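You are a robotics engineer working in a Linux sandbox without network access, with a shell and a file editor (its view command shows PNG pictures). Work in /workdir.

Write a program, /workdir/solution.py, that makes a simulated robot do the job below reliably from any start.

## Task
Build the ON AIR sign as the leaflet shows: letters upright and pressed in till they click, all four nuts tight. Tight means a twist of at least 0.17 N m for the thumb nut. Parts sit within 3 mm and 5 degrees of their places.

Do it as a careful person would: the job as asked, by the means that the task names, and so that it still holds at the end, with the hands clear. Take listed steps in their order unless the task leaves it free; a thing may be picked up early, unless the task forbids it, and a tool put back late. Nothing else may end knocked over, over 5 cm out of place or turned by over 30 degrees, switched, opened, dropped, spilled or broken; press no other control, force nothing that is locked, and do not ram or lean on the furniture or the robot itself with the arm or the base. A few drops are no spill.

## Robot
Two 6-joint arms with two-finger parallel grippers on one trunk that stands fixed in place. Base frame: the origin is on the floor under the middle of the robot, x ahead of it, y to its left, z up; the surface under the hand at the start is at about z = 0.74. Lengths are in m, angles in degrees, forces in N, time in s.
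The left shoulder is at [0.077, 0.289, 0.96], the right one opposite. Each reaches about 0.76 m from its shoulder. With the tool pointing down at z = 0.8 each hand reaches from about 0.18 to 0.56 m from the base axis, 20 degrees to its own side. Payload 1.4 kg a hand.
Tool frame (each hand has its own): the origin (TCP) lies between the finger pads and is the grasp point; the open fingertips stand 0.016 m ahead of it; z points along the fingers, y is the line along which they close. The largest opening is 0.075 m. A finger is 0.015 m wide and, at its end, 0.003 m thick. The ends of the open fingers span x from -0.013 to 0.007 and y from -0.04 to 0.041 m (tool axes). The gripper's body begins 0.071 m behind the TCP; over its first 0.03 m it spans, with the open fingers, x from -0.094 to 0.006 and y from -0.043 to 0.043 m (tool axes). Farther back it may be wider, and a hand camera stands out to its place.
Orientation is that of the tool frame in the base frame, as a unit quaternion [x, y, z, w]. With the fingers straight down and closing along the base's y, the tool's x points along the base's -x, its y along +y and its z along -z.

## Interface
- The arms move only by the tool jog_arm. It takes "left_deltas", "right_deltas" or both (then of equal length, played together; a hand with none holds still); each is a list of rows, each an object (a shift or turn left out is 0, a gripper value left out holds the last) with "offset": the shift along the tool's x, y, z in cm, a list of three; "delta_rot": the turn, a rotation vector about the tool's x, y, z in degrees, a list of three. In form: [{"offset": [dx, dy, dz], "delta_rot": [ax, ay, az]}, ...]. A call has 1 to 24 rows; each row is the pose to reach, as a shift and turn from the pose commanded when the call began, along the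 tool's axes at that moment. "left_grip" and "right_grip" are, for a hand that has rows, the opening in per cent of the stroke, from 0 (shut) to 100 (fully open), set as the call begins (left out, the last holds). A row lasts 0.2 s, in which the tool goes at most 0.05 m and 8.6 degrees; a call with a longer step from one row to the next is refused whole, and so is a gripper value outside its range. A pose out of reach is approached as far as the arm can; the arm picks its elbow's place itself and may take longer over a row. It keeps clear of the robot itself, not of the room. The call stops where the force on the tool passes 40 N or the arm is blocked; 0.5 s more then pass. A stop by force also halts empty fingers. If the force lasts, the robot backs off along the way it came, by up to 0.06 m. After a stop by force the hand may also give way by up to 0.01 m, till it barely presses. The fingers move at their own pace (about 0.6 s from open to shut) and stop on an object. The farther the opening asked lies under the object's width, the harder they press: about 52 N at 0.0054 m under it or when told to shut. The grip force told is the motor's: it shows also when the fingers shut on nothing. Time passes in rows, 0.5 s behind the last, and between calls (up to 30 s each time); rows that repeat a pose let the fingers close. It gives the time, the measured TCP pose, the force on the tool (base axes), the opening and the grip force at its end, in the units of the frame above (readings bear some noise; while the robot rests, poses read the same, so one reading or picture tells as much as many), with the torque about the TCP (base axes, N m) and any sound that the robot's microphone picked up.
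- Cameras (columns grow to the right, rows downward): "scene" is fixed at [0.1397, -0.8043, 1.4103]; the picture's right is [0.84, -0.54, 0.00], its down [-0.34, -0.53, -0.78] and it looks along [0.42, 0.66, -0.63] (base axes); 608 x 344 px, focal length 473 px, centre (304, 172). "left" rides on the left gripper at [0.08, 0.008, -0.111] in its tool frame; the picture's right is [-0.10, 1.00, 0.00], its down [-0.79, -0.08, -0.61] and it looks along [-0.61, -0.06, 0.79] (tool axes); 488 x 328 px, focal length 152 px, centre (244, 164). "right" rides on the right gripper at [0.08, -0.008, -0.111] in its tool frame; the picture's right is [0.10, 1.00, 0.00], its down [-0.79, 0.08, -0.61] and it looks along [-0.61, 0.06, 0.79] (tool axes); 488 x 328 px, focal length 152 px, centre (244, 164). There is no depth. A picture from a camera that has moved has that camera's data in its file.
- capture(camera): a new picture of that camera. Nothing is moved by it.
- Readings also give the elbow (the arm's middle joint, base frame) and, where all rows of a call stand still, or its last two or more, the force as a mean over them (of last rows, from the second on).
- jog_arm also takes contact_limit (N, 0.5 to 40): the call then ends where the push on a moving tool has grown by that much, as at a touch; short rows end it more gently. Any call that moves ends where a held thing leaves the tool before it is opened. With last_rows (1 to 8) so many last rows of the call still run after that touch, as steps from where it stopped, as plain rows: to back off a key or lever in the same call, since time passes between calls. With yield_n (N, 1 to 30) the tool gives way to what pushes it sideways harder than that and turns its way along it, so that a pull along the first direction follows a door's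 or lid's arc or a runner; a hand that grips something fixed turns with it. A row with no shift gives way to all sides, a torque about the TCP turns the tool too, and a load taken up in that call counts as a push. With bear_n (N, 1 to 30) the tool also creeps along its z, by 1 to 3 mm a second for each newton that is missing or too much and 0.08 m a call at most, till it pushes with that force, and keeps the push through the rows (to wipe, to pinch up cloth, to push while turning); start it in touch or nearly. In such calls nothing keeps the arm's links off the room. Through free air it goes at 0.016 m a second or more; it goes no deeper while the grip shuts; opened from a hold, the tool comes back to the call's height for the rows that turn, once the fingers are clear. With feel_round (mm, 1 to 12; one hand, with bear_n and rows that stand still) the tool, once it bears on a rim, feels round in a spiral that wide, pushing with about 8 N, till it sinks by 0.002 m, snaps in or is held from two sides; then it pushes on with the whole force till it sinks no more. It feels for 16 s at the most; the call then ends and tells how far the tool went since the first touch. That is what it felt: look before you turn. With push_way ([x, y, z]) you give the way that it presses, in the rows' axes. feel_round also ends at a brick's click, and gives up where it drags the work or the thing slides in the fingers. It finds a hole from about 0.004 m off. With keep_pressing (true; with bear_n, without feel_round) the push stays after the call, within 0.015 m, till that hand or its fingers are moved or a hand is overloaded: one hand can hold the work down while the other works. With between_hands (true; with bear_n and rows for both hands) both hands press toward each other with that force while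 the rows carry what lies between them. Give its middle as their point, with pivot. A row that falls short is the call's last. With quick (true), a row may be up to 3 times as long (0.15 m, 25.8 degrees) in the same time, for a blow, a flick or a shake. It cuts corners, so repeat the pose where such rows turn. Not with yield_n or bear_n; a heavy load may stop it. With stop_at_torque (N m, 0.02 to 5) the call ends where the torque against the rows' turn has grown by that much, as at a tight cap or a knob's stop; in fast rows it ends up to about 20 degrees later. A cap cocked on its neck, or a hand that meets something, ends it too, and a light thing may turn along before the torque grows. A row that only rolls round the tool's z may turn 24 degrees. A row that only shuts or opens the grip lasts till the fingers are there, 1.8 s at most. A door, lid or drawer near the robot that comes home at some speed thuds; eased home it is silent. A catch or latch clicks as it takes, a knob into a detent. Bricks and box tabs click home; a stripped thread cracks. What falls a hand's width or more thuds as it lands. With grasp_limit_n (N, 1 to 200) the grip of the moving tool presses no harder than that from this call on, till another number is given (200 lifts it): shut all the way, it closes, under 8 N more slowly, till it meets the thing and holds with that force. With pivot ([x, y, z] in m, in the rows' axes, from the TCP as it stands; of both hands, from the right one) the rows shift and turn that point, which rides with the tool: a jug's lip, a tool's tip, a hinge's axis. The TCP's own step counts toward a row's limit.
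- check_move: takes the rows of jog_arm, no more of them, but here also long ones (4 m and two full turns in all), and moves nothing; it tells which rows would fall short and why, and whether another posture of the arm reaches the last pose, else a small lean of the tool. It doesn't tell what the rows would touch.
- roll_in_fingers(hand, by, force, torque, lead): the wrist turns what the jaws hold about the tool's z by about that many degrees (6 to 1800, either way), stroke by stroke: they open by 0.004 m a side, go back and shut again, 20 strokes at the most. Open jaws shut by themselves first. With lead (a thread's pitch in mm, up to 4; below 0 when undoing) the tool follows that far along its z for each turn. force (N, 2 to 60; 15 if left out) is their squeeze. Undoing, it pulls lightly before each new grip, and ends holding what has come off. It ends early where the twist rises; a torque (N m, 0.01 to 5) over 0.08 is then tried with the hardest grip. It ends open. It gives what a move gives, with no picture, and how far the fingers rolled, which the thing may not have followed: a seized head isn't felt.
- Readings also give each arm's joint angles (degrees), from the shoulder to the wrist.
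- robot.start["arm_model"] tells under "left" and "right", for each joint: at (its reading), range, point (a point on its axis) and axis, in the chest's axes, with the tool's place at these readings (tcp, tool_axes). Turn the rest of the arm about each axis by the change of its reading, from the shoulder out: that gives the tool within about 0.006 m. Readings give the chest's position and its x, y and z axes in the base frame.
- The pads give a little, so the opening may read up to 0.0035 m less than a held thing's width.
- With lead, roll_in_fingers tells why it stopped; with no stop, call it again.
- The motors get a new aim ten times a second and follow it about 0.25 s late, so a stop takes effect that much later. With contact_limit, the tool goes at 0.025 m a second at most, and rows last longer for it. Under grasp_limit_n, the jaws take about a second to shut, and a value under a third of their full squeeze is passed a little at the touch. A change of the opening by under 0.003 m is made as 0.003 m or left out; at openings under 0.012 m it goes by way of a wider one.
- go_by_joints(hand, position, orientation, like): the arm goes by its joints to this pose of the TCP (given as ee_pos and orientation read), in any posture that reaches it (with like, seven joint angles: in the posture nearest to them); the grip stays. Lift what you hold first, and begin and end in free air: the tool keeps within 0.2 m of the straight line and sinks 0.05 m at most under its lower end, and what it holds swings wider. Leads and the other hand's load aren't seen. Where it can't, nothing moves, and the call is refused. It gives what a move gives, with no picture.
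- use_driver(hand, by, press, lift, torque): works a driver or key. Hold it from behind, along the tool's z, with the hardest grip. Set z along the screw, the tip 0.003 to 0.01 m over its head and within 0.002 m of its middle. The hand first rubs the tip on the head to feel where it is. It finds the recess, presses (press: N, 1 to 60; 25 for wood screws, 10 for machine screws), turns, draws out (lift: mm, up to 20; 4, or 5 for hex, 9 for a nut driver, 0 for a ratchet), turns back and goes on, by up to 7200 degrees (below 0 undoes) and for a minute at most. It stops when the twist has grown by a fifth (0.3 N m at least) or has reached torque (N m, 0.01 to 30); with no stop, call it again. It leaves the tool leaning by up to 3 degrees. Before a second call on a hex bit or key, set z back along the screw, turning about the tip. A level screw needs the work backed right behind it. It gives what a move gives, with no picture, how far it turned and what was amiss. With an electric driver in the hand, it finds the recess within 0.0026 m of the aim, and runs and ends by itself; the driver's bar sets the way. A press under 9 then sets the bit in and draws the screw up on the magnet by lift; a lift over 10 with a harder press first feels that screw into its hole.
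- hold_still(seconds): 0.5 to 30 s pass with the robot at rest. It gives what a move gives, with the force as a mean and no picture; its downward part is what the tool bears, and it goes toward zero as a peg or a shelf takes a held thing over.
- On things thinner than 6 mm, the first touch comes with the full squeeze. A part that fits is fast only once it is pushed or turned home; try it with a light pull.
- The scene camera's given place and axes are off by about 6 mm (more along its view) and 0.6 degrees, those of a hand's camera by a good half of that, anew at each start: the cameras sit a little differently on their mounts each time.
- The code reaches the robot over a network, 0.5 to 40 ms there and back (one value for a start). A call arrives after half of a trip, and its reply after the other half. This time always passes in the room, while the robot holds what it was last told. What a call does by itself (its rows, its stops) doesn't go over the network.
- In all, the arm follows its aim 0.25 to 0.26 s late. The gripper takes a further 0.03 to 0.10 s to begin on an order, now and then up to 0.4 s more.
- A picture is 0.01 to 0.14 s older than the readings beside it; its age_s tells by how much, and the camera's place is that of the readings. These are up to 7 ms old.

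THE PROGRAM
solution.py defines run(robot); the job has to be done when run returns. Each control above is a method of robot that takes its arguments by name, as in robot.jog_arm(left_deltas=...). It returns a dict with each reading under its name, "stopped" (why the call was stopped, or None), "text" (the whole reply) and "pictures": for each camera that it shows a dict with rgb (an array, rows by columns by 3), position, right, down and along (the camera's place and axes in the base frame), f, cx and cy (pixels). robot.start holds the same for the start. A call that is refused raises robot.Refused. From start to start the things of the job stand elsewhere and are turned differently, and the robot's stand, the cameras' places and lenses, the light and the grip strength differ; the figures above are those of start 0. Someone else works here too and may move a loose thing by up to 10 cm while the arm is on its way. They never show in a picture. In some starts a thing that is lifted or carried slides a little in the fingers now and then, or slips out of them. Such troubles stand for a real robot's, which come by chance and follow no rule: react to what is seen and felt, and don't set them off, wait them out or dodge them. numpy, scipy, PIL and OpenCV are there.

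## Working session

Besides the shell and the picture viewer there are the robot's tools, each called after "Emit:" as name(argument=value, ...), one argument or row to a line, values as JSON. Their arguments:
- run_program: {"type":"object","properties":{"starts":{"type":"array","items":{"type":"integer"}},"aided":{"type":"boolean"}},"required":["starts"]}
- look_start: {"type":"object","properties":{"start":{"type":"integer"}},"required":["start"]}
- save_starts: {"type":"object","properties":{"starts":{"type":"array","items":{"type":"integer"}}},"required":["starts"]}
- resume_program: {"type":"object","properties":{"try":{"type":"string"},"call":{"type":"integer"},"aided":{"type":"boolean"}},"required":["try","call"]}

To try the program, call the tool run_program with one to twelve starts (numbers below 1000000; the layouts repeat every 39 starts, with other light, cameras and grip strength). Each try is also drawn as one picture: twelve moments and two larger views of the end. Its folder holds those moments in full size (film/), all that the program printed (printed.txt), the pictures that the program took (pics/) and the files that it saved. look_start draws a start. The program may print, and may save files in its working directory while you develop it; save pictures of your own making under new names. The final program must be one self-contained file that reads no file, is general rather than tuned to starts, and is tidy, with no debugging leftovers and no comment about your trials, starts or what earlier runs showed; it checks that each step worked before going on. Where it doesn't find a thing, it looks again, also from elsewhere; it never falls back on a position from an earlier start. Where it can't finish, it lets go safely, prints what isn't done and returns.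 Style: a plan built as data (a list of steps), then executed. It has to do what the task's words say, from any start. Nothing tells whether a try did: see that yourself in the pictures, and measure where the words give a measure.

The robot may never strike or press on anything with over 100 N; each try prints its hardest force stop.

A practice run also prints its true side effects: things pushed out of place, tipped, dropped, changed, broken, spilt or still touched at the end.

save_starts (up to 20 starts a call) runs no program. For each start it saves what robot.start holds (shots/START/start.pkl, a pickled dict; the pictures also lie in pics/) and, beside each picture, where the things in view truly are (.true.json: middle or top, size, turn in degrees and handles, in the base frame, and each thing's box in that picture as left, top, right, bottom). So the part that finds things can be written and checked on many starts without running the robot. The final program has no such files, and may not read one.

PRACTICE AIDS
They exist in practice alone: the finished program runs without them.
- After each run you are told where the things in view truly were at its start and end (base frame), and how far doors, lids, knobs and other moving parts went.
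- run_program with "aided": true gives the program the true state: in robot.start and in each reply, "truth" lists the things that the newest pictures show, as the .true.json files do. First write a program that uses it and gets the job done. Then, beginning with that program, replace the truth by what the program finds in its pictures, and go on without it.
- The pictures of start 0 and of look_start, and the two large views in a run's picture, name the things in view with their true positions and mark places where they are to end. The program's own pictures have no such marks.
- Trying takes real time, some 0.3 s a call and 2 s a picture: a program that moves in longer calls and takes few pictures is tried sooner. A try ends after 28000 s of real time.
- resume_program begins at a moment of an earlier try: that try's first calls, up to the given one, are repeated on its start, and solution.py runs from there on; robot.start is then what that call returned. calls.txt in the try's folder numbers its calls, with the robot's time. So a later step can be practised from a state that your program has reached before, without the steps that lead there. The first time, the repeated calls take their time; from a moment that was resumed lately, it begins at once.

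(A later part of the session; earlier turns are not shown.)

Emit:
run_program(
  starts=[272,236,238,244,246,248,255,259,261,263,266,270],
  aided=false,
)

```text
start 272: the program ran to its end; ended at 2168 s after 1097 calls; force stops 0; side effects: none; picture: runs/098_start272/film.png
truly, at the start (base frame, m): sign case middle [0.455, -0.1, 0.768], turned -90.0 degrees; spacer sleeve middle [0.293, -0.053, 0.75], turned -39.0 degrees; spacer sleeve middle [0.279, -0.33, 0.75], turned -157.0 degrees; spacer sleeve middle [0.497, -0.422, 0.75], turned -10.0 degrees; spacer sleeve middle [0.453, -0.527, 0.75], turned 94.0 degrees; clear cover middle [0.609, -0.097, 0.802], turned -97.0 degrees; red letter tile middle [0.418, 0.171, 0.749], turned -131.0 degrees; orange letter tile middle [0.659, 0.21, 0.749], turned -151.0 degrees; yellow letter tile middle [0.332, 0.183, 0.749], turned -117.0 degrees; green letter tile middle [0.501, 0.264, 0.749], turned -8.0 degrees; blue letter tile middle [0.313, -0.149, 0.749], turned -163.0 degrees; thumb nut middle [0.398, -0.39, 0.747], turned -34.0 degrees; thumb nut middle [0.337, -0.24, 0.747], turned 84.0 degrees; thumb nut middle [0.345, -0.328, 0.747], turned 57.0 degrees; thumb nut middle [0.5, -0.466, 0.747], turned 15.0 degrees; cover stand middle [0.609, -0.097, 0.752], turned -97.0 degrees
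truly, at the end (base frame, m): sign case middle [0.455, -0.1, 0.768], turned -90.0 degrees; spacer sleeve middle [0.49, 0.062, 0.771], turned 101.0 degrees; spacer sleeve middle [0.419, -0.262, 0.771], turned -112.0 degrees; spacer sleeve middle [0.491, -0.262, 0.771], turned 80.0 degrees; spacer sleeve middle [0.419, 0.062, 0.771], turned -104.0 degrees; clear cover middle [0.455, -0.101, 0.783], turned -90.0 degrees; red letter tile middle [0.455, 0.016, 0.766], turned -90.0 degrees; orange letter tile middle [0.455, -0.036, 0.766], turned 91.0 degrees; yellow letter tile middle [0.455, -0.112, 0.766], turned -90.0 degrees; green letter tile middle [0.455, -0.164, 0.766], turned -90.0 degrees; blue letter tile middle [0.455, -0.216, 0.766], turned -90.0 degrees; thumb nut middle [0.491, 0.062, 0.793], turned -112.0 degrees; thumb nut middle [0.419, 0.062, 0.793], turned -161.0 degrees; thumb nut middle [0.491, -0.262, 0.793], turned 47.0 degrees; thumb nut middle [0.419, -0.262, 0.793], turned 10.0 degrees
Setback (press in the letter N): the N is not where it was
Setback (tighten a nut on stud 1): the fingers do not come round the nut
Setback (tighten a nut on stud 4): the arm was stopped on its way: stopped in row 5 (right hand): the held thing left the tool; the commanded pose is now the measured one
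The sign is built.

start 236: the program ran to its end; ended at 1897 s after 974 calls; force stops 0; side effects: none; picture: runs/098_start236/film.png
truly, at the start (base frame, m): sign case middle [0.357, -0.099, 0.768], turned -91.0 degrees; spacer sleeve middle [0.252, 0.036, 0.75], turned 129.0 degrees; spacer sleeve middle [0.264, -0.202, 0.75], turned 138.0 degrees; spacer sleeve middle [0.193, -0.105, 0.75], turned 35.0 degrees; spacer sleeve middle [0.379, -0.425, 0.75], turned 100.0 degrees; clear cover middle [0.462, -0.104, 0.802], turned -88.0 degrees; red letter tile middle [0.44, 0.135, 0.749], turned 80.0 degrees; orange letter tile middle [0.27, 0.259, 0.749], turned 10.0 degrees; yellow letter tile middle [0.455, 0.251, 0.749], turned -43.0 degrees; green letter tile middle [0.343, 0.355, 0.749], turned -18.0 degrees; blue letter tile middle [0.241, 0.161, 0.749], turned -20.0 degrees; thumb nut middle [0.365, -0.369, 0.747], turned 90.0 degrees; thumb nut middle [0.442, -0.441, 0.747], turned -174.0 degrees; thumb nut middle [0.531, 0.001, 0.747], turned -157.0 degrees; thumb nut middle [0.298, -0.387, 0.747], turned 173.0 degrees; cover stand middle [0.462, -0.104, 0.752], turned -88.0 degrees
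truly, at the end (base frame, m): sign case middle [0.357, -0.099, 0.768], turned -92.0 degrees; spacer sleeve middle [0.398, 0.062, 0.771], turned 113.0 degrees; spacer sleeve middle [0.388, -0.261, 0.771], turned 155.0 degrees; spacer sleeve middle [0.317, -0.259, 0.771], turned 19.0 degrees; spacer sleeve middle [0.326, 0.065, 0.771], turned -175.0 degrees; clear cover middle [0.357, -0.098, 0.783], turned -91.0 degrees; red letter tile middle [0.361, 0.017, 0.766], turned -92.0 degrees; orange letter tile middle [0.359, -0.035, 0.766], turned -91.0 degrees; yellow letter tile middle [0.357, -0.11, 0.766], turned -92.0 degrees; green letter tile middle [0.356, -0.162, 0.766], turned -91.0 degrees; blue letter tile middle [0.354, -0.214, 0.766], turned -92.0 degrees; thumb nut middle [0.398, 0.062, 0.793], turned -128.0 degrees; thumb nut middle [0.326, 0.064, 0.793], turned -114.0 degrees; thumb nut middle [0.317, -0.259, 0.793], turned 51.0 degrees; thumb nut middle [0.389, -0.261, 0.793], turned -171.0 degrees; cover stand middle [0.461, -0.104, 0.752], turned -87.0 degrees
Setback (lay the cover over the studs): the cover is not where it was
The sign is built.

start 238: the program ran to its end; ended at 1933 s after 980 calls; force stops 0; side effects: none; picture: runs/098_start238/film.png
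truly, at the start (base frame, m): sign case middle [0.37, 0.048, 0.768], turned -90.0 degrees; spacer sleeve middle [0.569, -0.164, 0.75], turned -127.0 degrees; spacer sleeve middle [0.24, -0.082, 0.75], turned -135.0 degrees; spacer sleeve middle [0.554, -0.11, 0.75], turned 138.0 degrees; spacer sleeve middle [0.489, -0.334, 0.75], turned -36.0 degrees; clear cover middle [0.481, 0.023, 0.802], turned -88.0 degrees; red letter tile middle [0.284, 0.444, 0.749], turned 63.0 degrees; orange letter tile middle [0.226, 0.134, 0.749], turned -59.0 degrees; yellow letter tile middle [0.584, 0.132, 0.749], turned 50.0 degrees; green letter tile middle [0.401, 0.443, 0.749], turned -87.0 degrees; blue letter tile middle [0.274, 0.284, 0.749], turned 135.0 degrees; thumb nut middle [0.466, -0.208, 0.747], turned -131.0 degrees; thumb nut middle [0.609, -0.119, 0.747], turned -109.0 degrees; thumb nut middle [0.302, -0.238, 0.747], turned 102.0 degrees; thumb nut middle [0.388, -0.248, 0.747], turned 20.0 degrees; cover stand middle [0.481, 0.023, 0.752], turned -88.0 degrees
truly, at the end (base frame, m): sign case middle [0.37, 0.048, 0.768], turned -89.0 degrees; spacer sleeve middle [0.335, -0.114, 0.771], turned -19.0 degrees; spacer sleeve middle [0.404, 0.211, 0.771], turned -157.0 degrees; spacer sleeve middle [0.333, 0.21, 0.771], turned -27.0 degrees; spacer sleeve middle [0.407, -0.114, 0.771], turned 58.0 degrees; clear cover middle [0.369, 0.047, 0.783], turned -90.0 degrees; red letter tile middle [0.369, 0.164, 0.766], turned -89.0 degrees; orange letter tile middle [0.369, 0.112, 0.766], turned -90.0 degrees; yellow letter tile middle [0.37, 0.036, 0.766], turned -90.0 degrees; green letter tile middle [0.371, -0.016, 0.766], turned 91.0 degrees; blue letter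 tile middle [0.371, -0.068, 0.766], turned -89.0 degrees; thumb nut middle [0.333, 0.21, 0.793], turned -55.0 degrees; thumb nut middle [0.405, 0.211, 0.793], turned -11.0 degrees; thumb nut middle [0.407, -0.113, 0.793], turned 101.0 degrees; thumb nut middle [0.335, -0.114, 0.793], turned 34.0 degrees
The sign is built.

start 244: the program ran to its end; ended at 2085 s after 1042 calls; force stops 0; side effects: none; picture: runs/098_start244/film.png
truly, at the start (base frame, m): sign case middle [0.461, 0.003, 0.768], turned -90.0 degrees; spacer sleeve middle [0.27, -0.216, 0.75], turned 38.0 degrees; spacer sleeve middle [0.307, -0.101, 0.75], turned 123.0 degrees; spacer sleeve middle [0.419, -0.367, 0.75], turned -140.0 degrees; spacer sleeve middle [0.329, -0.211, 0.75], turned -134.0 degrees; clear cover middle [0.565, 0.013, 0.802], turned -87.0 degrees; red letter tile middle [0.307, 0.221, 0.749], turned 64.0 degrees; orange letter tile middle [0.298, 0.357, 0.749], turned -18.0 degrees; yellow letter tile middle [0.785, 0.125, 0.749], turned 101.0 degrees; green letter tile middle [0.323, -0.002, 0.749], turned 140.0 degrees; blue letter tile middle [0.376, 0.449, 0.749], turned 40.0 degrees; thumb nut middle [0.63, -0.114, 0.747], turned -2.0 degrees; thumb nut middle [0.318, -0.266, 0.747], turned 125.0 degrees; thumb nut middle [0.513, -0.425, 0.747], turned -43.0 degrees; thumb nut middle [0.453, -0.268, 0.747], turned 10.0 degrees; cover stand middle [0.565, 0.013, 0.752], turned -87.0 degrees
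truly, at the end (base frame, m): sign case middle [0.461, 0.003, 0.768], turned -90.0 degrees; spacer sleeve middle [0.426, 0.165, 0.771], turned 3.0 degrees; spacer sleeve middle [0.498, 0.165, 0.771], turned -128.0 degrees; spacer sleeve middle [0.424, -0.158, 0.771], turned -127.0 degrees; spacer sleeve middle [0.496, -0.159, 0.771], turned -65.0 degrees; clear cover middle [0.46, 0.002, 0.783], turned -90.0 degrees; red letter tile middle [0.462, 0.119, 0.766], turned -90.0 degrees; orange letter tile middle [0.462, 0.067, 0.766], turned -90.0 degrees; yellow letter tile middle [0.461, -0.009, 0.766], turned -90.0 degrees; green letter tile middle [0.461, -0.061, 0.766], turned -91.0 degrees; blue letter tile middle [0.461, -0.113, 0.766], turned -90.0 degrees; thumb nut middle [0.498, 0.165, 0.793], turned 69.0 degrees; thumb nut middle [0.496, -0.159, 0.793], turned 118.0 degrees; thumb nut middle [0.424, -0.158, 0.793], turned -29.0 degrees; thumb nut middle [0.426, 0.166, 0.793], turned 79.0 degrees
Setback (put a sleeve on stud 1): the sleeve is not in the fingers
The sign is built.

start 246: the program ran to its end; ended at 1850 s after 928 calls; force stops 0; side effects: none; picture: runs/098_start246/film.png
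truly, at the start (base frame, m): sign case middle [0.371, -0.068, 0.768], turned 88.0 degrees; spacer sleeve middle [0.463, -0.325, 0.75], turned -172.0 degrees; spacer sleeve middle [0.307, -0.3, 0.75], turned -87.0 degrees; spacer sleeve middle [0.239, -0.229, 0.75], turned -99.0 degrees; spacer sleeve middle [0.438, -0.402, 0.75], turned 150.0 degrees; clear cover middle [0.515, -0.098, 0.802], turned -97.0 degrees; red letter tile middle [0.354, 0.322, 0.749], turned -82.0 degrees; orange letter tile middle [0.49, 0.29, 0.749], turned -71.0 degrees; yellow letter tile middle [0.577, 0.143, 0.749], turned -179.0 degrees; green letter tile middle [0.271, 0.185, 0.749], turned -136.0 degrees; blue letter tile middle [0.398, 0.179, 0.749], turned -131.0 degrees; thumb nut middle [0.299, -0.412, 0.747], turned 66.0 degrees; thumb nut middle [0.227, -0.176, 0.747], turned 7.0 degrees; thumb nut middle [0.24, -0.276, 0.747], turned -127.0 degrees; thumb nut middle [0.357, -0.462, 0.747], turned -31.0 degrees; cover stand middle [0.515, -0.098, 0.752], turned -97.0 degrees
truly, at the end (base frame, m): sign case middle [0.372, -0.068, 0.768], turned 88.0 degrees; spacer sleeve middle [0.413, 0.092, 0.771], turned 149.0 degrees; spacer sleeve middle [0.402, -0.231, 0.771], turned -10.0 degrees; spacer sleeve middle [0.341, 0.095, 0.771], turned -175.0 degrees; spacer sleeve middle [0.331, -0.229, 0.771], turned 175.0 degrees; clear cover middle [0.371, -0.067, 0.783], turned -92.0 degrees; red letter tile middle [0.368, -0.184, 0.766], turned 88.0 degrees; orange letter tile middle [0.37, -0.132, 0.766], turned -92.0 degrees; yellow letter tile middle [0.372, -0.056, 0.766], turned 88.0 degrees; green letter tile middle [0.374, -0.004, 0.766], turned 88.0 degrees; blue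 letter tile middle [0.375, 0.048, 0.766], turned 88.0 degrees; thumb nut middle [0.403, -0.231, 0.793], turned 90.0 degrees; thumb nut middle [0.341, 0.095, 0.793], turned 46.0 degrees; thumb nut middle [0.413, 0.093, 0.793], turned 46.0 degrees; thumb nut middle [0.331, -0.228, 0.793], turned 0.0 degrees; cover stand middle [0.509, -0.098, 0.752], turned -97.0 degrees
The sign is built.

start 248: the program ran to its end; ended at 1817 s after 977 calls; force stops 0; side effects: none; picture: runs/098_start248/film.png
truly, at the start (base frame, m): sign case middle [0.475, -0.104, 0.768], turned -91.0 degrees; spacer sleeve middle [0.537, -0.369, 0.75], turned 132.0 degrees; spacer sleeve middle [0.282, -0.218, 0.75], turned 167.0 degrees; spacer sleeve middle [0.661, -0.241, 0.75], turned 38.0 degrees; spacer sleeve middle [0.497, -0.369, 0.75], turned -68.0 degrees; clear cover middle [0.603, -0.027, 0.802], turned -80.0 degrees; red letter tile middle [0.477, 0.14, 0.749], turned 46.0 degrees; orange letter tile middle [0.445, 0.32, 0.749], turned 114.0 degrees; yellow letter tile middle [0.344, 0.104, 0.749], turned 110.0 degrees; green letter tile middle [0.311, 0.246, 0.749], turned -68.0 degrees; blue letter tile middle [0.309, -0.035, 0.749], turned -138.0 degrees; thumb nut middle [0.307, -0.415, 0.747], turned -80.0 degrees; thumb nut middle [0.675, -0.43, 0.747], turned 164.0 degrees; thumb nut middle [0.606, -0.477, 0.747], turned 127.0 degrees; thumb nut middle [0.368, -0.252, 0.747], turned -94.0 degrees; cover stand middle [0.603, -0.027, 0.752], turned -80.0 degrees
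truly, at the end (base frame, m): sign case middle [0.474, -0.103, 0.768], turned -91.0 degrees; spacer sleeve middle [0.508, -0.266, 0.771], turned 161.0 degrees; spacer sleeve middle [0.512, 0.058, 0.79], turned 87.0 degrees; spacer sleeve middle [0.527, 0.057, 0.771], turned -68.0 degrees; spacer sleeve middle [0.44, 0.059, 0.771], turned -114.0 degrees; clear cover middle [0.603, -0.027, 0.802], turned -80.0 degrees; red letter tile middle [0.475, 0.013, 0.766], turned 90.0 degrees; orange letter tile middle [0.475, -0.039, 0.766], turned 90.0 degrees; yellow letter tile middle [0.474, -0.115, 0.766], turned -91.0 degrees; green letter tile middle [0.474, -0.167, 0.766], turned -91.0 degrees; blue letter tile middle [0.473, -0.219, 0.766], turned -91.0 degrees; thumb nut middle [0.307, -0.415, 0.747], turned -80.0 degrees; thumb nut middle [0.675, -0.43, 0.747], turned 164.0 degrees; thumb nut middle [0.606, -0.477, 0.747], turned 127.0 degrees; thumb nut middle [0.368, -0.252, 0.747], turned -94.0 degrees
Setback (press in the letter N): the N is not where it was
Setback (put a sleeve on stud 1): the sleeve is not on its stud
Setback (put a sleeve on stud 4): no sleeve is to be seen
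Setback (put a sleeve on stud 4): there is no place to look from
Setback (put a sleeve on stud 4): the sleeve is not in the fingers
Setback (put a sleeve on stud 4): the sleeve is not in the fingers
Setback (put a sleeve on stud 4): the sleeve is not in the fingers
Setback (put a sleeve on stud 4): the sleeve is not in the fingers
Setback (put a sleeve on stud 4): the sleeve is not in the fingers
Setback (put a sleeve on stud 4): the sleeve is not in the fingers
Setback (put a sleeve on stud 4): the fallen sleeve cannot be taken
Setback (put a sleeve on stud 4): the sleeve is not in the fingers
Setback (put a sleeve on stud 4): the sleeve is not in the fingers
Setback (put a sleeve on stud 4): the sleeve is not in the fingers
Not done: put a sleeve on stud 4; lay the cover over the studs; tighten a nut on stud 1; tighten a nut on stud 2; tighten a nut on stud 3; tighten a nut on stud 4; leave the cover's stand where it stood

start 255: the program ran to its end; ended at 2612 s after 1407 calls; force stops 0; side effects: none; picture: runs/098_start255/film.png
truly, at the start (base frame, m): sign case middle [0.525, 0.054, 0.768], turned -90.0 degrees; spacer sleeve middle [0.524, -0.168, 0.75], turned 24.0 degrees; spacer sleeve middle [0.35, -0.171, 0.75], turned 48.0 degrees; spacer sleeve middle [0.668, -0.238, 0.75], turned 23.0 degrees; spacer sleeve middle [0.384, -0.024, 0.75], turned 43.0 degrees; clear cover middle [0.653, 0.049, 0.802], turned -75.0 degrees; red letter tile middle [0.418, 0.438, 0.749], turned -31.0 degrees; orange letter tile middle [0.637, 0.359, 0.749], turned 158.0 degrees; yellow letter tile middle [0.407, 0.089, 0.749], turned -62.0 degrees; green letter tile middle [0.52, 0.337, 0.749], turned 53.0 degrees; blue letter tile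 middle [0.386, 0.241, 0.749], turned 142.0 degrees; thumb nut middle [0.521, -0.219, 0.747], turned -156.0 degrees; thumb nut middle [0.434, -0.29, 0.747], turned -105.0 degrees; thumb nut middle [0.422, -0.099, 0.747], turned 88.0 degrees; thumb nut middle [0.515, -0.286, 0.747], turned -61.0 degrees; cover stand middle [0.653, 0.049, 0.752], turned -75.0 degrees
truly, at the end (base frame, m): sign case middle [0.524, 0.054, 0.768], turned -89.0 degrees; spacer sleeve middle [0.564, -0.108, 0.771], turned -34.0 degrees; spacer sleeve middle [0.484, 0.214, 0.771], turned 48.0 degrees; spacer sleeve middle [0.492, -0.109, 0.771], turned 25.0 degrees; spacer sleeve middle [0.556, 0.216, 0.771], turned -31.0 degrees; clear cover middle [0.525, 0.053, 0.783], turned -89.0 degrees; red letter tile middle [0.522, 0.17, 0.766], turned -89.0 degrees; orange letter tile middle [0.523, 0.118, 0.766], turned 91.0 degrees; yellow letter tile middle [0.525, 0.042, 0.766], turned -89.0 degrees; green letter tile middle [0.526, -0.01, 0.766], turned -89.0 degrees; blue letter tile middle [0.527, -0.062, 0.766], turned -89.0 degrees; thumb nut middle [0.485, 0.215, 0.793], turned -100.0 degrees; thumb nut middle [0.492, -0.109, 0.793], turned -142.0 degrees; thumb nut middle [0.557, 0.216, 0.793], turned 102.0 degrees; thumb nut middle [0.564, -0.108, 0.793], turned -70.0 degrees
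Setback (press in the letter I): the I is not where it was
Setback (lay the cover over the studs): the arm was stopped on its way down
Setback (lay the cover over the studs): the arm was stopped on its way down
Setback (lay the cover over the studs): the arm was stopped on its way down
Setback (lay the cover over the studs): the arm was stopped on its way down
Setback (lay the cover over the studs): the arm was stopped on its way down
Setback (lay the cover over the studs): the arm was stopped on its way down
Setback (lay the cover over the studs): the arm was stopped on its way down
Setback (lay the cover over the studs): the arm was stopped on its way down
Setback (lay the cover over the studs): the arm was stopped on its way down
Setback (tighten a nut on stud 2): the arm was stopped on its way: stopped in row 6 (left hand): the held thing left the tool; the commanded pose is now the measured one
Setback (tighten a nut on stud 2): the nut slides over the thread: it is upside down
Setback (tighten a nut on stud 2): the arm was stopped on its way: stopped in row 16 (left hand): the held thing left the tool; the commanded pose is now the measured one
The sign is built.

start 259: the program ran to its end; ended at 2245 s after 1170 calls; force stops 0; side effects: none; picture: runs/098_start259/film.png
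truly, at the start (base frame, m): sign case middle [0.456, -0.107, 0.768], turned 92.0 degrees; spacer sleeve middle [0.357, -0.139, 0.75], turned -7.0 degrees; spacer sleeve middle [0.613, -0.438, 0.75], turned -97.0 degrees; spacer sleeve middle [0.362, -0.445, 0.75], turned 135.0 degrees; spacer sleeve middle [0.701, -0.292, 0.75], turned -170.0 degrees; clear cover middle [0.6, -0.074, 0.802], turned -88.0 degrees; red letter tile middle [0.544, 0.291, 0.749], turned 133.0 degrees; orange letter tile middle [0.49, 0.207, 0.749], turned 2.0 degrees; green letter tile middle [0.343, 0.024, 0.749], turned -48.0 degrees; blue letter tile middle [0.375, 0.144, 0.749], turned -111.0 degrees; thumb nut middle [0.559, -0.462, 0.747], turned -110.0 degrees; thumb nut middle [0.404, -0.4, 0.747], turned 125.0 degrees; thumb nut middle [0.67, 0.1, 0.747], turned 154.0 degrees; thumb nut middle [0.569, -0.395, 0.747], turned -92.0 degrees; cover stand middle [0.6, -0.074, 0.752], turned -88.0 degrees
truly, at the end (base frame, m): sign case middle [0.456, -0.106, 0.768], turned 91.0 degrees; spacer sleeve middle [0.416, 0.055, 0.771], turned -42.0 degrees; spacer sleeve middle [0.424, -0.269, 0.771], turned 166.0 degrees; spacer sleeve middle [0.488, 0.056, 0.771], turned 173.0 degrees; clear cover middle [0.456, -0.105, 0.783], turned -89.0 degrees; red letter tile middle [0.459, -0.222, 0.766], turned 91.0 degrees; orange letter tile middle [0.458, -0.17, 0.766], turned 91.0 degrees; yellow letter tile middle [0.456, -0.094, 0.766], turned 91.0 degrees; green letter tile middle [0.455, -0.042, 0.766], turned -89.0 degrees; blue letter tile middle [0.454, 0.01, 0.766], turned 91.0 degrees; thumb nut middle [0.417, 0.055, 0.793], turned -50.0 degrees; thumb nut middle [0.424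, -0.269, 0.793], turned 124.0 degrees; thumb nut middle [0.489, 0.057, 0.793], turned 11.0 degrees
Setback (press in the letter I): the I is not where it was
The sign is built.

start 261: the program ran to its end; ended at 1931 s after 978 calls; force stops 0; side effects: none; picture: runs/098_start261/film.png
truly, at the start (base frame, m): sign case middle [0.367, -0.071, 0.768], turned -90.0 degrees; spacer sleeve middle [0.515, -0.233, 0.75], turned 10.0 degrees; spacer sleeve middle [0.304, -0.287, 0.75], turned -121.0 degrees; spacer sleeve middle [0.4, -0.428, 0.75], turned 0.0 degrees; spacer sleeve middle [0.268, -0.34, 0.75], turned 142.0 degrees; clear cover middle [0.499, -0.012, 0.802], turned -88.0 degrees; red letter tile middle [0.378, 0.413, 0.749], turned 106.0 degrees; orange letter tile middle [0.578, 0.12, 0.749], turned -12.0 degrees; yellow letter tile middle [0.403, 0.277, 0.749], turned 89.0 degrees; green letter tile middle [0.24, 0.181, 0.749], turned -24.0 degrees; blue letter tile middle [0.314, 0.315, 0.749], turned -2.0 degrees; thumb nut middle [0.246, -0.238, 0.747], turned -124.0 degrees; thumb nut middle [0.345, -0.369, 0.747], turned 157.0 degrees; thumb nut middle [0.504, -0.486, 0.747], turned -121.0 degrees; thumb nut middle [0.4, -0.348, 0.747], turned 10.0 degrees; cover stand middle [0.499, -0.012, 0.752], turned -88.0 degrees
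truly, at the end (base frame, m): sign case middle [0.367, -0.072, 0.768], turned -91.0 degrees; spacer sleeve middle [0.328, -0.233, 0.771], turned 39.0 degrees; spacer sleeve middle [0.333, 0.091, 0.771], turned -120.0 degrees; spacer sleeve middle [0.406, 0.09, 0.771], turned 57.0 degrees; spacer sleeve middle [0.401, -0.234, 0.771], turned 174.0 degrees; clear cover middle [0.368, -0.072, 0.783], turned -91.0 degrees; red letter tile middle [0.369, 0.044, 0.766], turned 89.0 degrees; orange letter tile middle [0.368, -0.008, 0.766], turned -91.0 degrees; yellow letter tile middle [0.367, -0.084, 0.766], turned -91.0 degrees; green letter tile middle [0.366, -0.136, 0.766], turned 89.0 degrees; blue letter tile middle [0.365, -0.188, 0.766], turned -91.0 degrees; thumb nut middle [0.4, -0.234, 0.793], turned 174.0 degrees; thumb nut middle [0.406, 0.09, 0.793], turned 97.0 degrees; thumb nut middle [0.329, -0.233, 0.793], turned -53.0 degrees; thumb nut middle [0.334, 0.091, 0.793], turned -7.0 degrees
The sign is built.

start 263: the program ran to its end; ended at 1978 s after 1019 calls; force stops 0; side effects: none; picture: runs/098_start263/film.png
truly, at the start (base frame, m): sign case middle [0.405, 0.0, 0.768], turned -90.0 degrees; spacer sleeve middle [0.27, -0.078, 0.75], turned -158.0 degrees; spacer sleeve middle [0.379, -0.232, 0.75], turned -77.0 degrees; spacer sleeve middle [0.261, -0.129, 0.75], turned 103.0 degrees; spacer sleeve middle [0.319, -0.218, 0.75], turned 20.0 degrees; clear cover middle [0.535, 0.083, 0.802], turned -91.0 degrees; red letter tile middle [0.299, 0.155, 0.749], turned 35.0 degrees; orange letter tile middle [0.616, 0.109, 0.749], turned -133.0 degrees; yellow letter tile middle [0.254, 0.353, 0.749], turned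 -103.0 degrees; green letter tile middle [0.254, 0.048, 0.749], turned -76.0 degrees; blue letter tile middle [0.63, 0.313, 0.749], turned 19.0 degrees; thumb nut middle [0.334, -0.287, 0.747], turned 36.0 degrees; thumb nut middle [0.57, -0.229, 0.747], turned 17.0 degrees; thumb nut middle [0.456, -0.393, 0.747], turned -129.0 degrees; thumb nut middle [0.256, -0.187, 0.747], turned 133.0 degrees; cover stand middle [0.535, 0.083, 0.752], turned -91.0 degrees
truly, at the end (base frame, m): sign case middle [0.405, 0.001, 0.768], turned -90.0 degrees; spacer sleeve middle [0.44, 0.162, 0.771], turned 170.0 degrees; spacer sleeve middle [0.44, -0.161, 0.771], turned -92.0 degrees; spacer sleeve middle [0.369, 0.162, 0.771], turned -158.0 degrees; spacer sleeve middle [0.37, -0.161, 0.771], turned 9.0 degrees; clear cover middle [0.404, 0.002, 0.783], turned -90.0 degrees; red letter tile middle [0.405, 0.117, 0.766], turned 90.0 degrees; orange letter tile middle [0.405, 0.065, 0.766], turned -90.0 degrees; yellow letter tile middle [0.405, -0.011, 0.766], turned -90.0 degrees; green letter tile middle [0.405, -0.063, 0.766], turned -89.0 degrees; blue letter tile middle [0.405, -0.115, 0.766], turned -90.0 degrees; thumb nut middle [0.369, -0.161, 0.793], turned 47.0 degrees; thumb nut middle [0.368, 0.163, 0.793], turned -27.0 degrees; thumb nut middle [0.441, -0.161, 0.793], turned -117.0 degrees; thumb nut middle [0.44, 0.163, 0.793], turned 56.0 degrees
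Setback (press in the letter O): the O is not where it was
The sign is built.

start 266: the program ran to its end; ended at 2539 s after 1343 calls; force stops 0; side effects: none; picture: runs/098_start266/film.png
truly, at the start (base frame, m): sign case middle [0.35, -0.12, 0.768], turned -93.0 degrees; spacer sleeve middle [0.255, -0.173, 0.75], turned -95.0 degrees; spacer sleeve middle [0.396, -0.37, 0.75], turned 130.0 degrees; spacer sleeve middle [0.566, -0.27, 0.75], turned -74.0 degrees; spacer sleeve middle [0.194, -0.376, 0.75], turned -47.0 degrees; clear cover middle [0.486, -0.203, 0.802], turned -89.0 degrees; red letter tile middle [0.473, 0.107, 0.749], turned -2.0 degrees; orange letter tile middle [0.566, -0.074, 0.749], turned -159.0 degrees; yellow letter tile middle [0.288, 0.182, 0.749], turned 157.0 degrees; green letter tile middle [0.382, 0.273, 0.749], turned -161.0 degrees; blue letter tile middle [0.226, 0.001, 0.749], turned 174.0 degrees; thumb nut middle [0.192, -0.242, 0.747], turned 66.0 degrees; thumb nut middle [0.242, -0.087, 0.747], turned 5.0 degrees; thumb nut middle [0.358, -0.412, 0.747], turned -85.0 degrees; thumb nut middle [0.308, -0.389, 0.747], turned 103.0 degrees; cover stand middle [0.486, -0.203, 0.752], turned -89.0 degrees
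truly, at the end (base frame, m): sign case middle [0.349, -0.119, 0.768], turned -93.0 degrees; spacer sleeve middle [0.393, 0.041, 0.771], turned -158.0 degrees; spacer sleeve middle [0.32, 0.044, 0.771], turned -88.0 degrees; spacer sleeve middle [0.377, -0.283, 0.771], turned 78.0 degrees; spacer sleeve middle [0.306, -0.28, 0.771], turned -24.0 degrees; clear cover middle [0.35, -0.119, 0.783], turned -93.0 degrees; red letter tile middle [0.354, -0.003, 0.766], turned -92.0 degrees; orange letter tile middle [0.352, -0.055, 0.766], turned -93.0 degrees; yellow letter tile middle [0.349, -0.131, 0.766], turned -93.0 degrees; green letter tile middle [0.346, -0.183, 0.766], turned 87.0 degrees; blue letter tile middle [0.344, -0.235, 0.766], turned -93.0 degrees; thumb nut middle [0.192, -0.242, 0.747], turned 66.0 degrees; thumb nut middle [0.393, 0.041, 0.793], turned 78.0 degrees; thumb nut middle [0.378, -0.283, 0.793], turned -91.0 degrees; thumb nut middle [0.321, 0.044, 0.793], turned 151.0 degrees; cover stand middle [0.486, -0.203, 0.752], turned -89.0 degrees
Setback (press in the letter R): a finger came down on something beside the R
Setback (press in the letter R): a finger came down on something beside the R
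Setback (tighten a nut on stud 1): the arm was stopped on its way: stopped in row 10 (left hand): the held thing left the tool; the commanded pose is now the measured one
Setback (tighten a nut on stud 1): the arm was stopped on its way: stopped in row 8 (left hand): the held thing left the tool; the commanded pose is now the measured one
Setback (tighten a nut on stud 4): no nut can be reached
Setback (tighten a nut on stud 4): no nut can be reached
Setback (tighten a nut on stud 4): no nut can be reached
Setback (tighten a nut on stud 4): no nut can be reached
Setback (tighten a nut on stud 4): no nut can be reached
Setback (tighten a nut on stud 4): no nut can be reached
Setback (tighten a nut on stud 4): no nut can be reached
Setback (tighten a nut on stud 4): no nut can be reached
Setback (tighten a nut on stud 4): no nut can be reached
Setback (tighten a nut on stud 4): no nut can be reached
Setback (tighten a nut on stud 4): no nut can be reached
Setback (tighten a nut on stud 4): no nut can be reached
Not done: tighten a nut on stud 4; leave the cover's stand where it stood

start 270: the program ran to its end; ended at 1840 s after 932 calls; force stops 0; side effects: none; picture: runs/098_start270/film.png
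truly, at the start (base frame, m): sign case middle [0.355, -0.203, 0.768], turned -98.0 degrees; spacer sleeve middle [0.496, -0.333, 0.75], turned -46.0 degrees; spacer sleeve middle [0.475, -0.45, 0.75], turned 70.0 degrees; spacer sleeve middle [0.273, -0.421, 0.75], turned -114.0 degrees; spacer sleeve middle [0.522, -0.491, 0.75], turned 39.0 degrees; clear cover middle [0.497, -0.108, 0.802], turned -94.0 degrees; red letter tile middle [0.46, 0.29, 0.749], turned -46.0 degrees; orange letter tile middle [0.273, 0.213, 0.749], turned 42.0 degrees; yellow letter tile middle [0.572, 0.111, 0.749], turned 33.0 degrees; green letter tile middle [0.363, 0.134, 0.749], turned 142.0 degrees; blue letter tile middle [0.492, 0.141, 0.749], turned 129.0 degrees; thumb nut middle [0.552, -0.341, 0.747], turned -92.0 degrees; thumb nut middle [0.388, -0.506, 0.747], turned 103.0 degrees; thumb nut middle [0.519, -0.427, 0.747], turned -112.0 degrees; thumb nut middle [0.344, -0.421, 0.747], turned 168.0 degrees; cover stand middle [0.497, -0.108, 0.752], turned -94.0 degrees
truly, at the end (base frame, m): sign case middle [0.354, -0.203, 0.768], turned -98.0 degrees; spacer sleeve middle [0.365, -0.367, 0.771], turned -34.0 degrees; spacer sleeve middle [0.413, -0.047, 0.771], turned 151.0 degrees; spacer sleeve middle [0.342, -0.037, 0.771], turned -16.0 degrees; spacer sleeve middle [0.294, -0.358, 0.771], turned -31.0 degrees; clear cover middle [0.354, -0.203, 0.783], turned -99.0 degrees; red letter tile middle [0.371, -0.088, 0.766], turned -98.0 degrees; orange letter tile middle [0.363, -0.139, 0.766], turned 81.0 degrees; yellow letter tile middle [0.352, -0.214, 0.766], turned -98.0 degrees; green letter tile middle [0.344, -0.266, 0.766], turned -98.0 degrees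; blue letter tile middle [0.337, -0.317, 0.766], turned -99.0 degrees; thumb nut middle [0.294, -0.358, 0.793], turned -50.0 degrees; thumb nut middle [0.413, -0.048, 0.793], turned 152.0 degrees; thumb nut middle [0.365, -0.368, 0.793], turned -96.0 degrees; thumb nut middle [0.342, -0.037, 0.793], turned -101.0 degrees; cover stand middle [0.496, -0.108, 0.752], turned -94.0 degrees
The sign is built.
```

```bash
cd /workdir && cp solution.py sol_final_b.py && ls runs/098_start248 runs/098_start248/film && ls runs/098_start248/pics | wc -l && wc -l src/*.py
```

```text
runs/098_start248:
calls.txt
film
film.png
pics
printed.txt
solution.py

runs/098_start248/film:
00_0s.png
01_49s.png
02_114s.png
03_185s.png
04_272s.png
05_423s.png
06_585s.png
07_851s.png
08_995s.png
09_1244s.png
10_1465s.png
11_1817s.png
550
   293 src/a_geometry.py
   564 src/b_vision.py
   153 src/b_vision2.py
   334 src/c_arm.py
   295 src/d_bench.py
   187 src/e_route.py
   665 src/f_hands.py
   368 src/g_cover.py
    56 src/h_steps.py
    82 src/i_nuts.py
    44 src/z_plan.py
  3041 total
```

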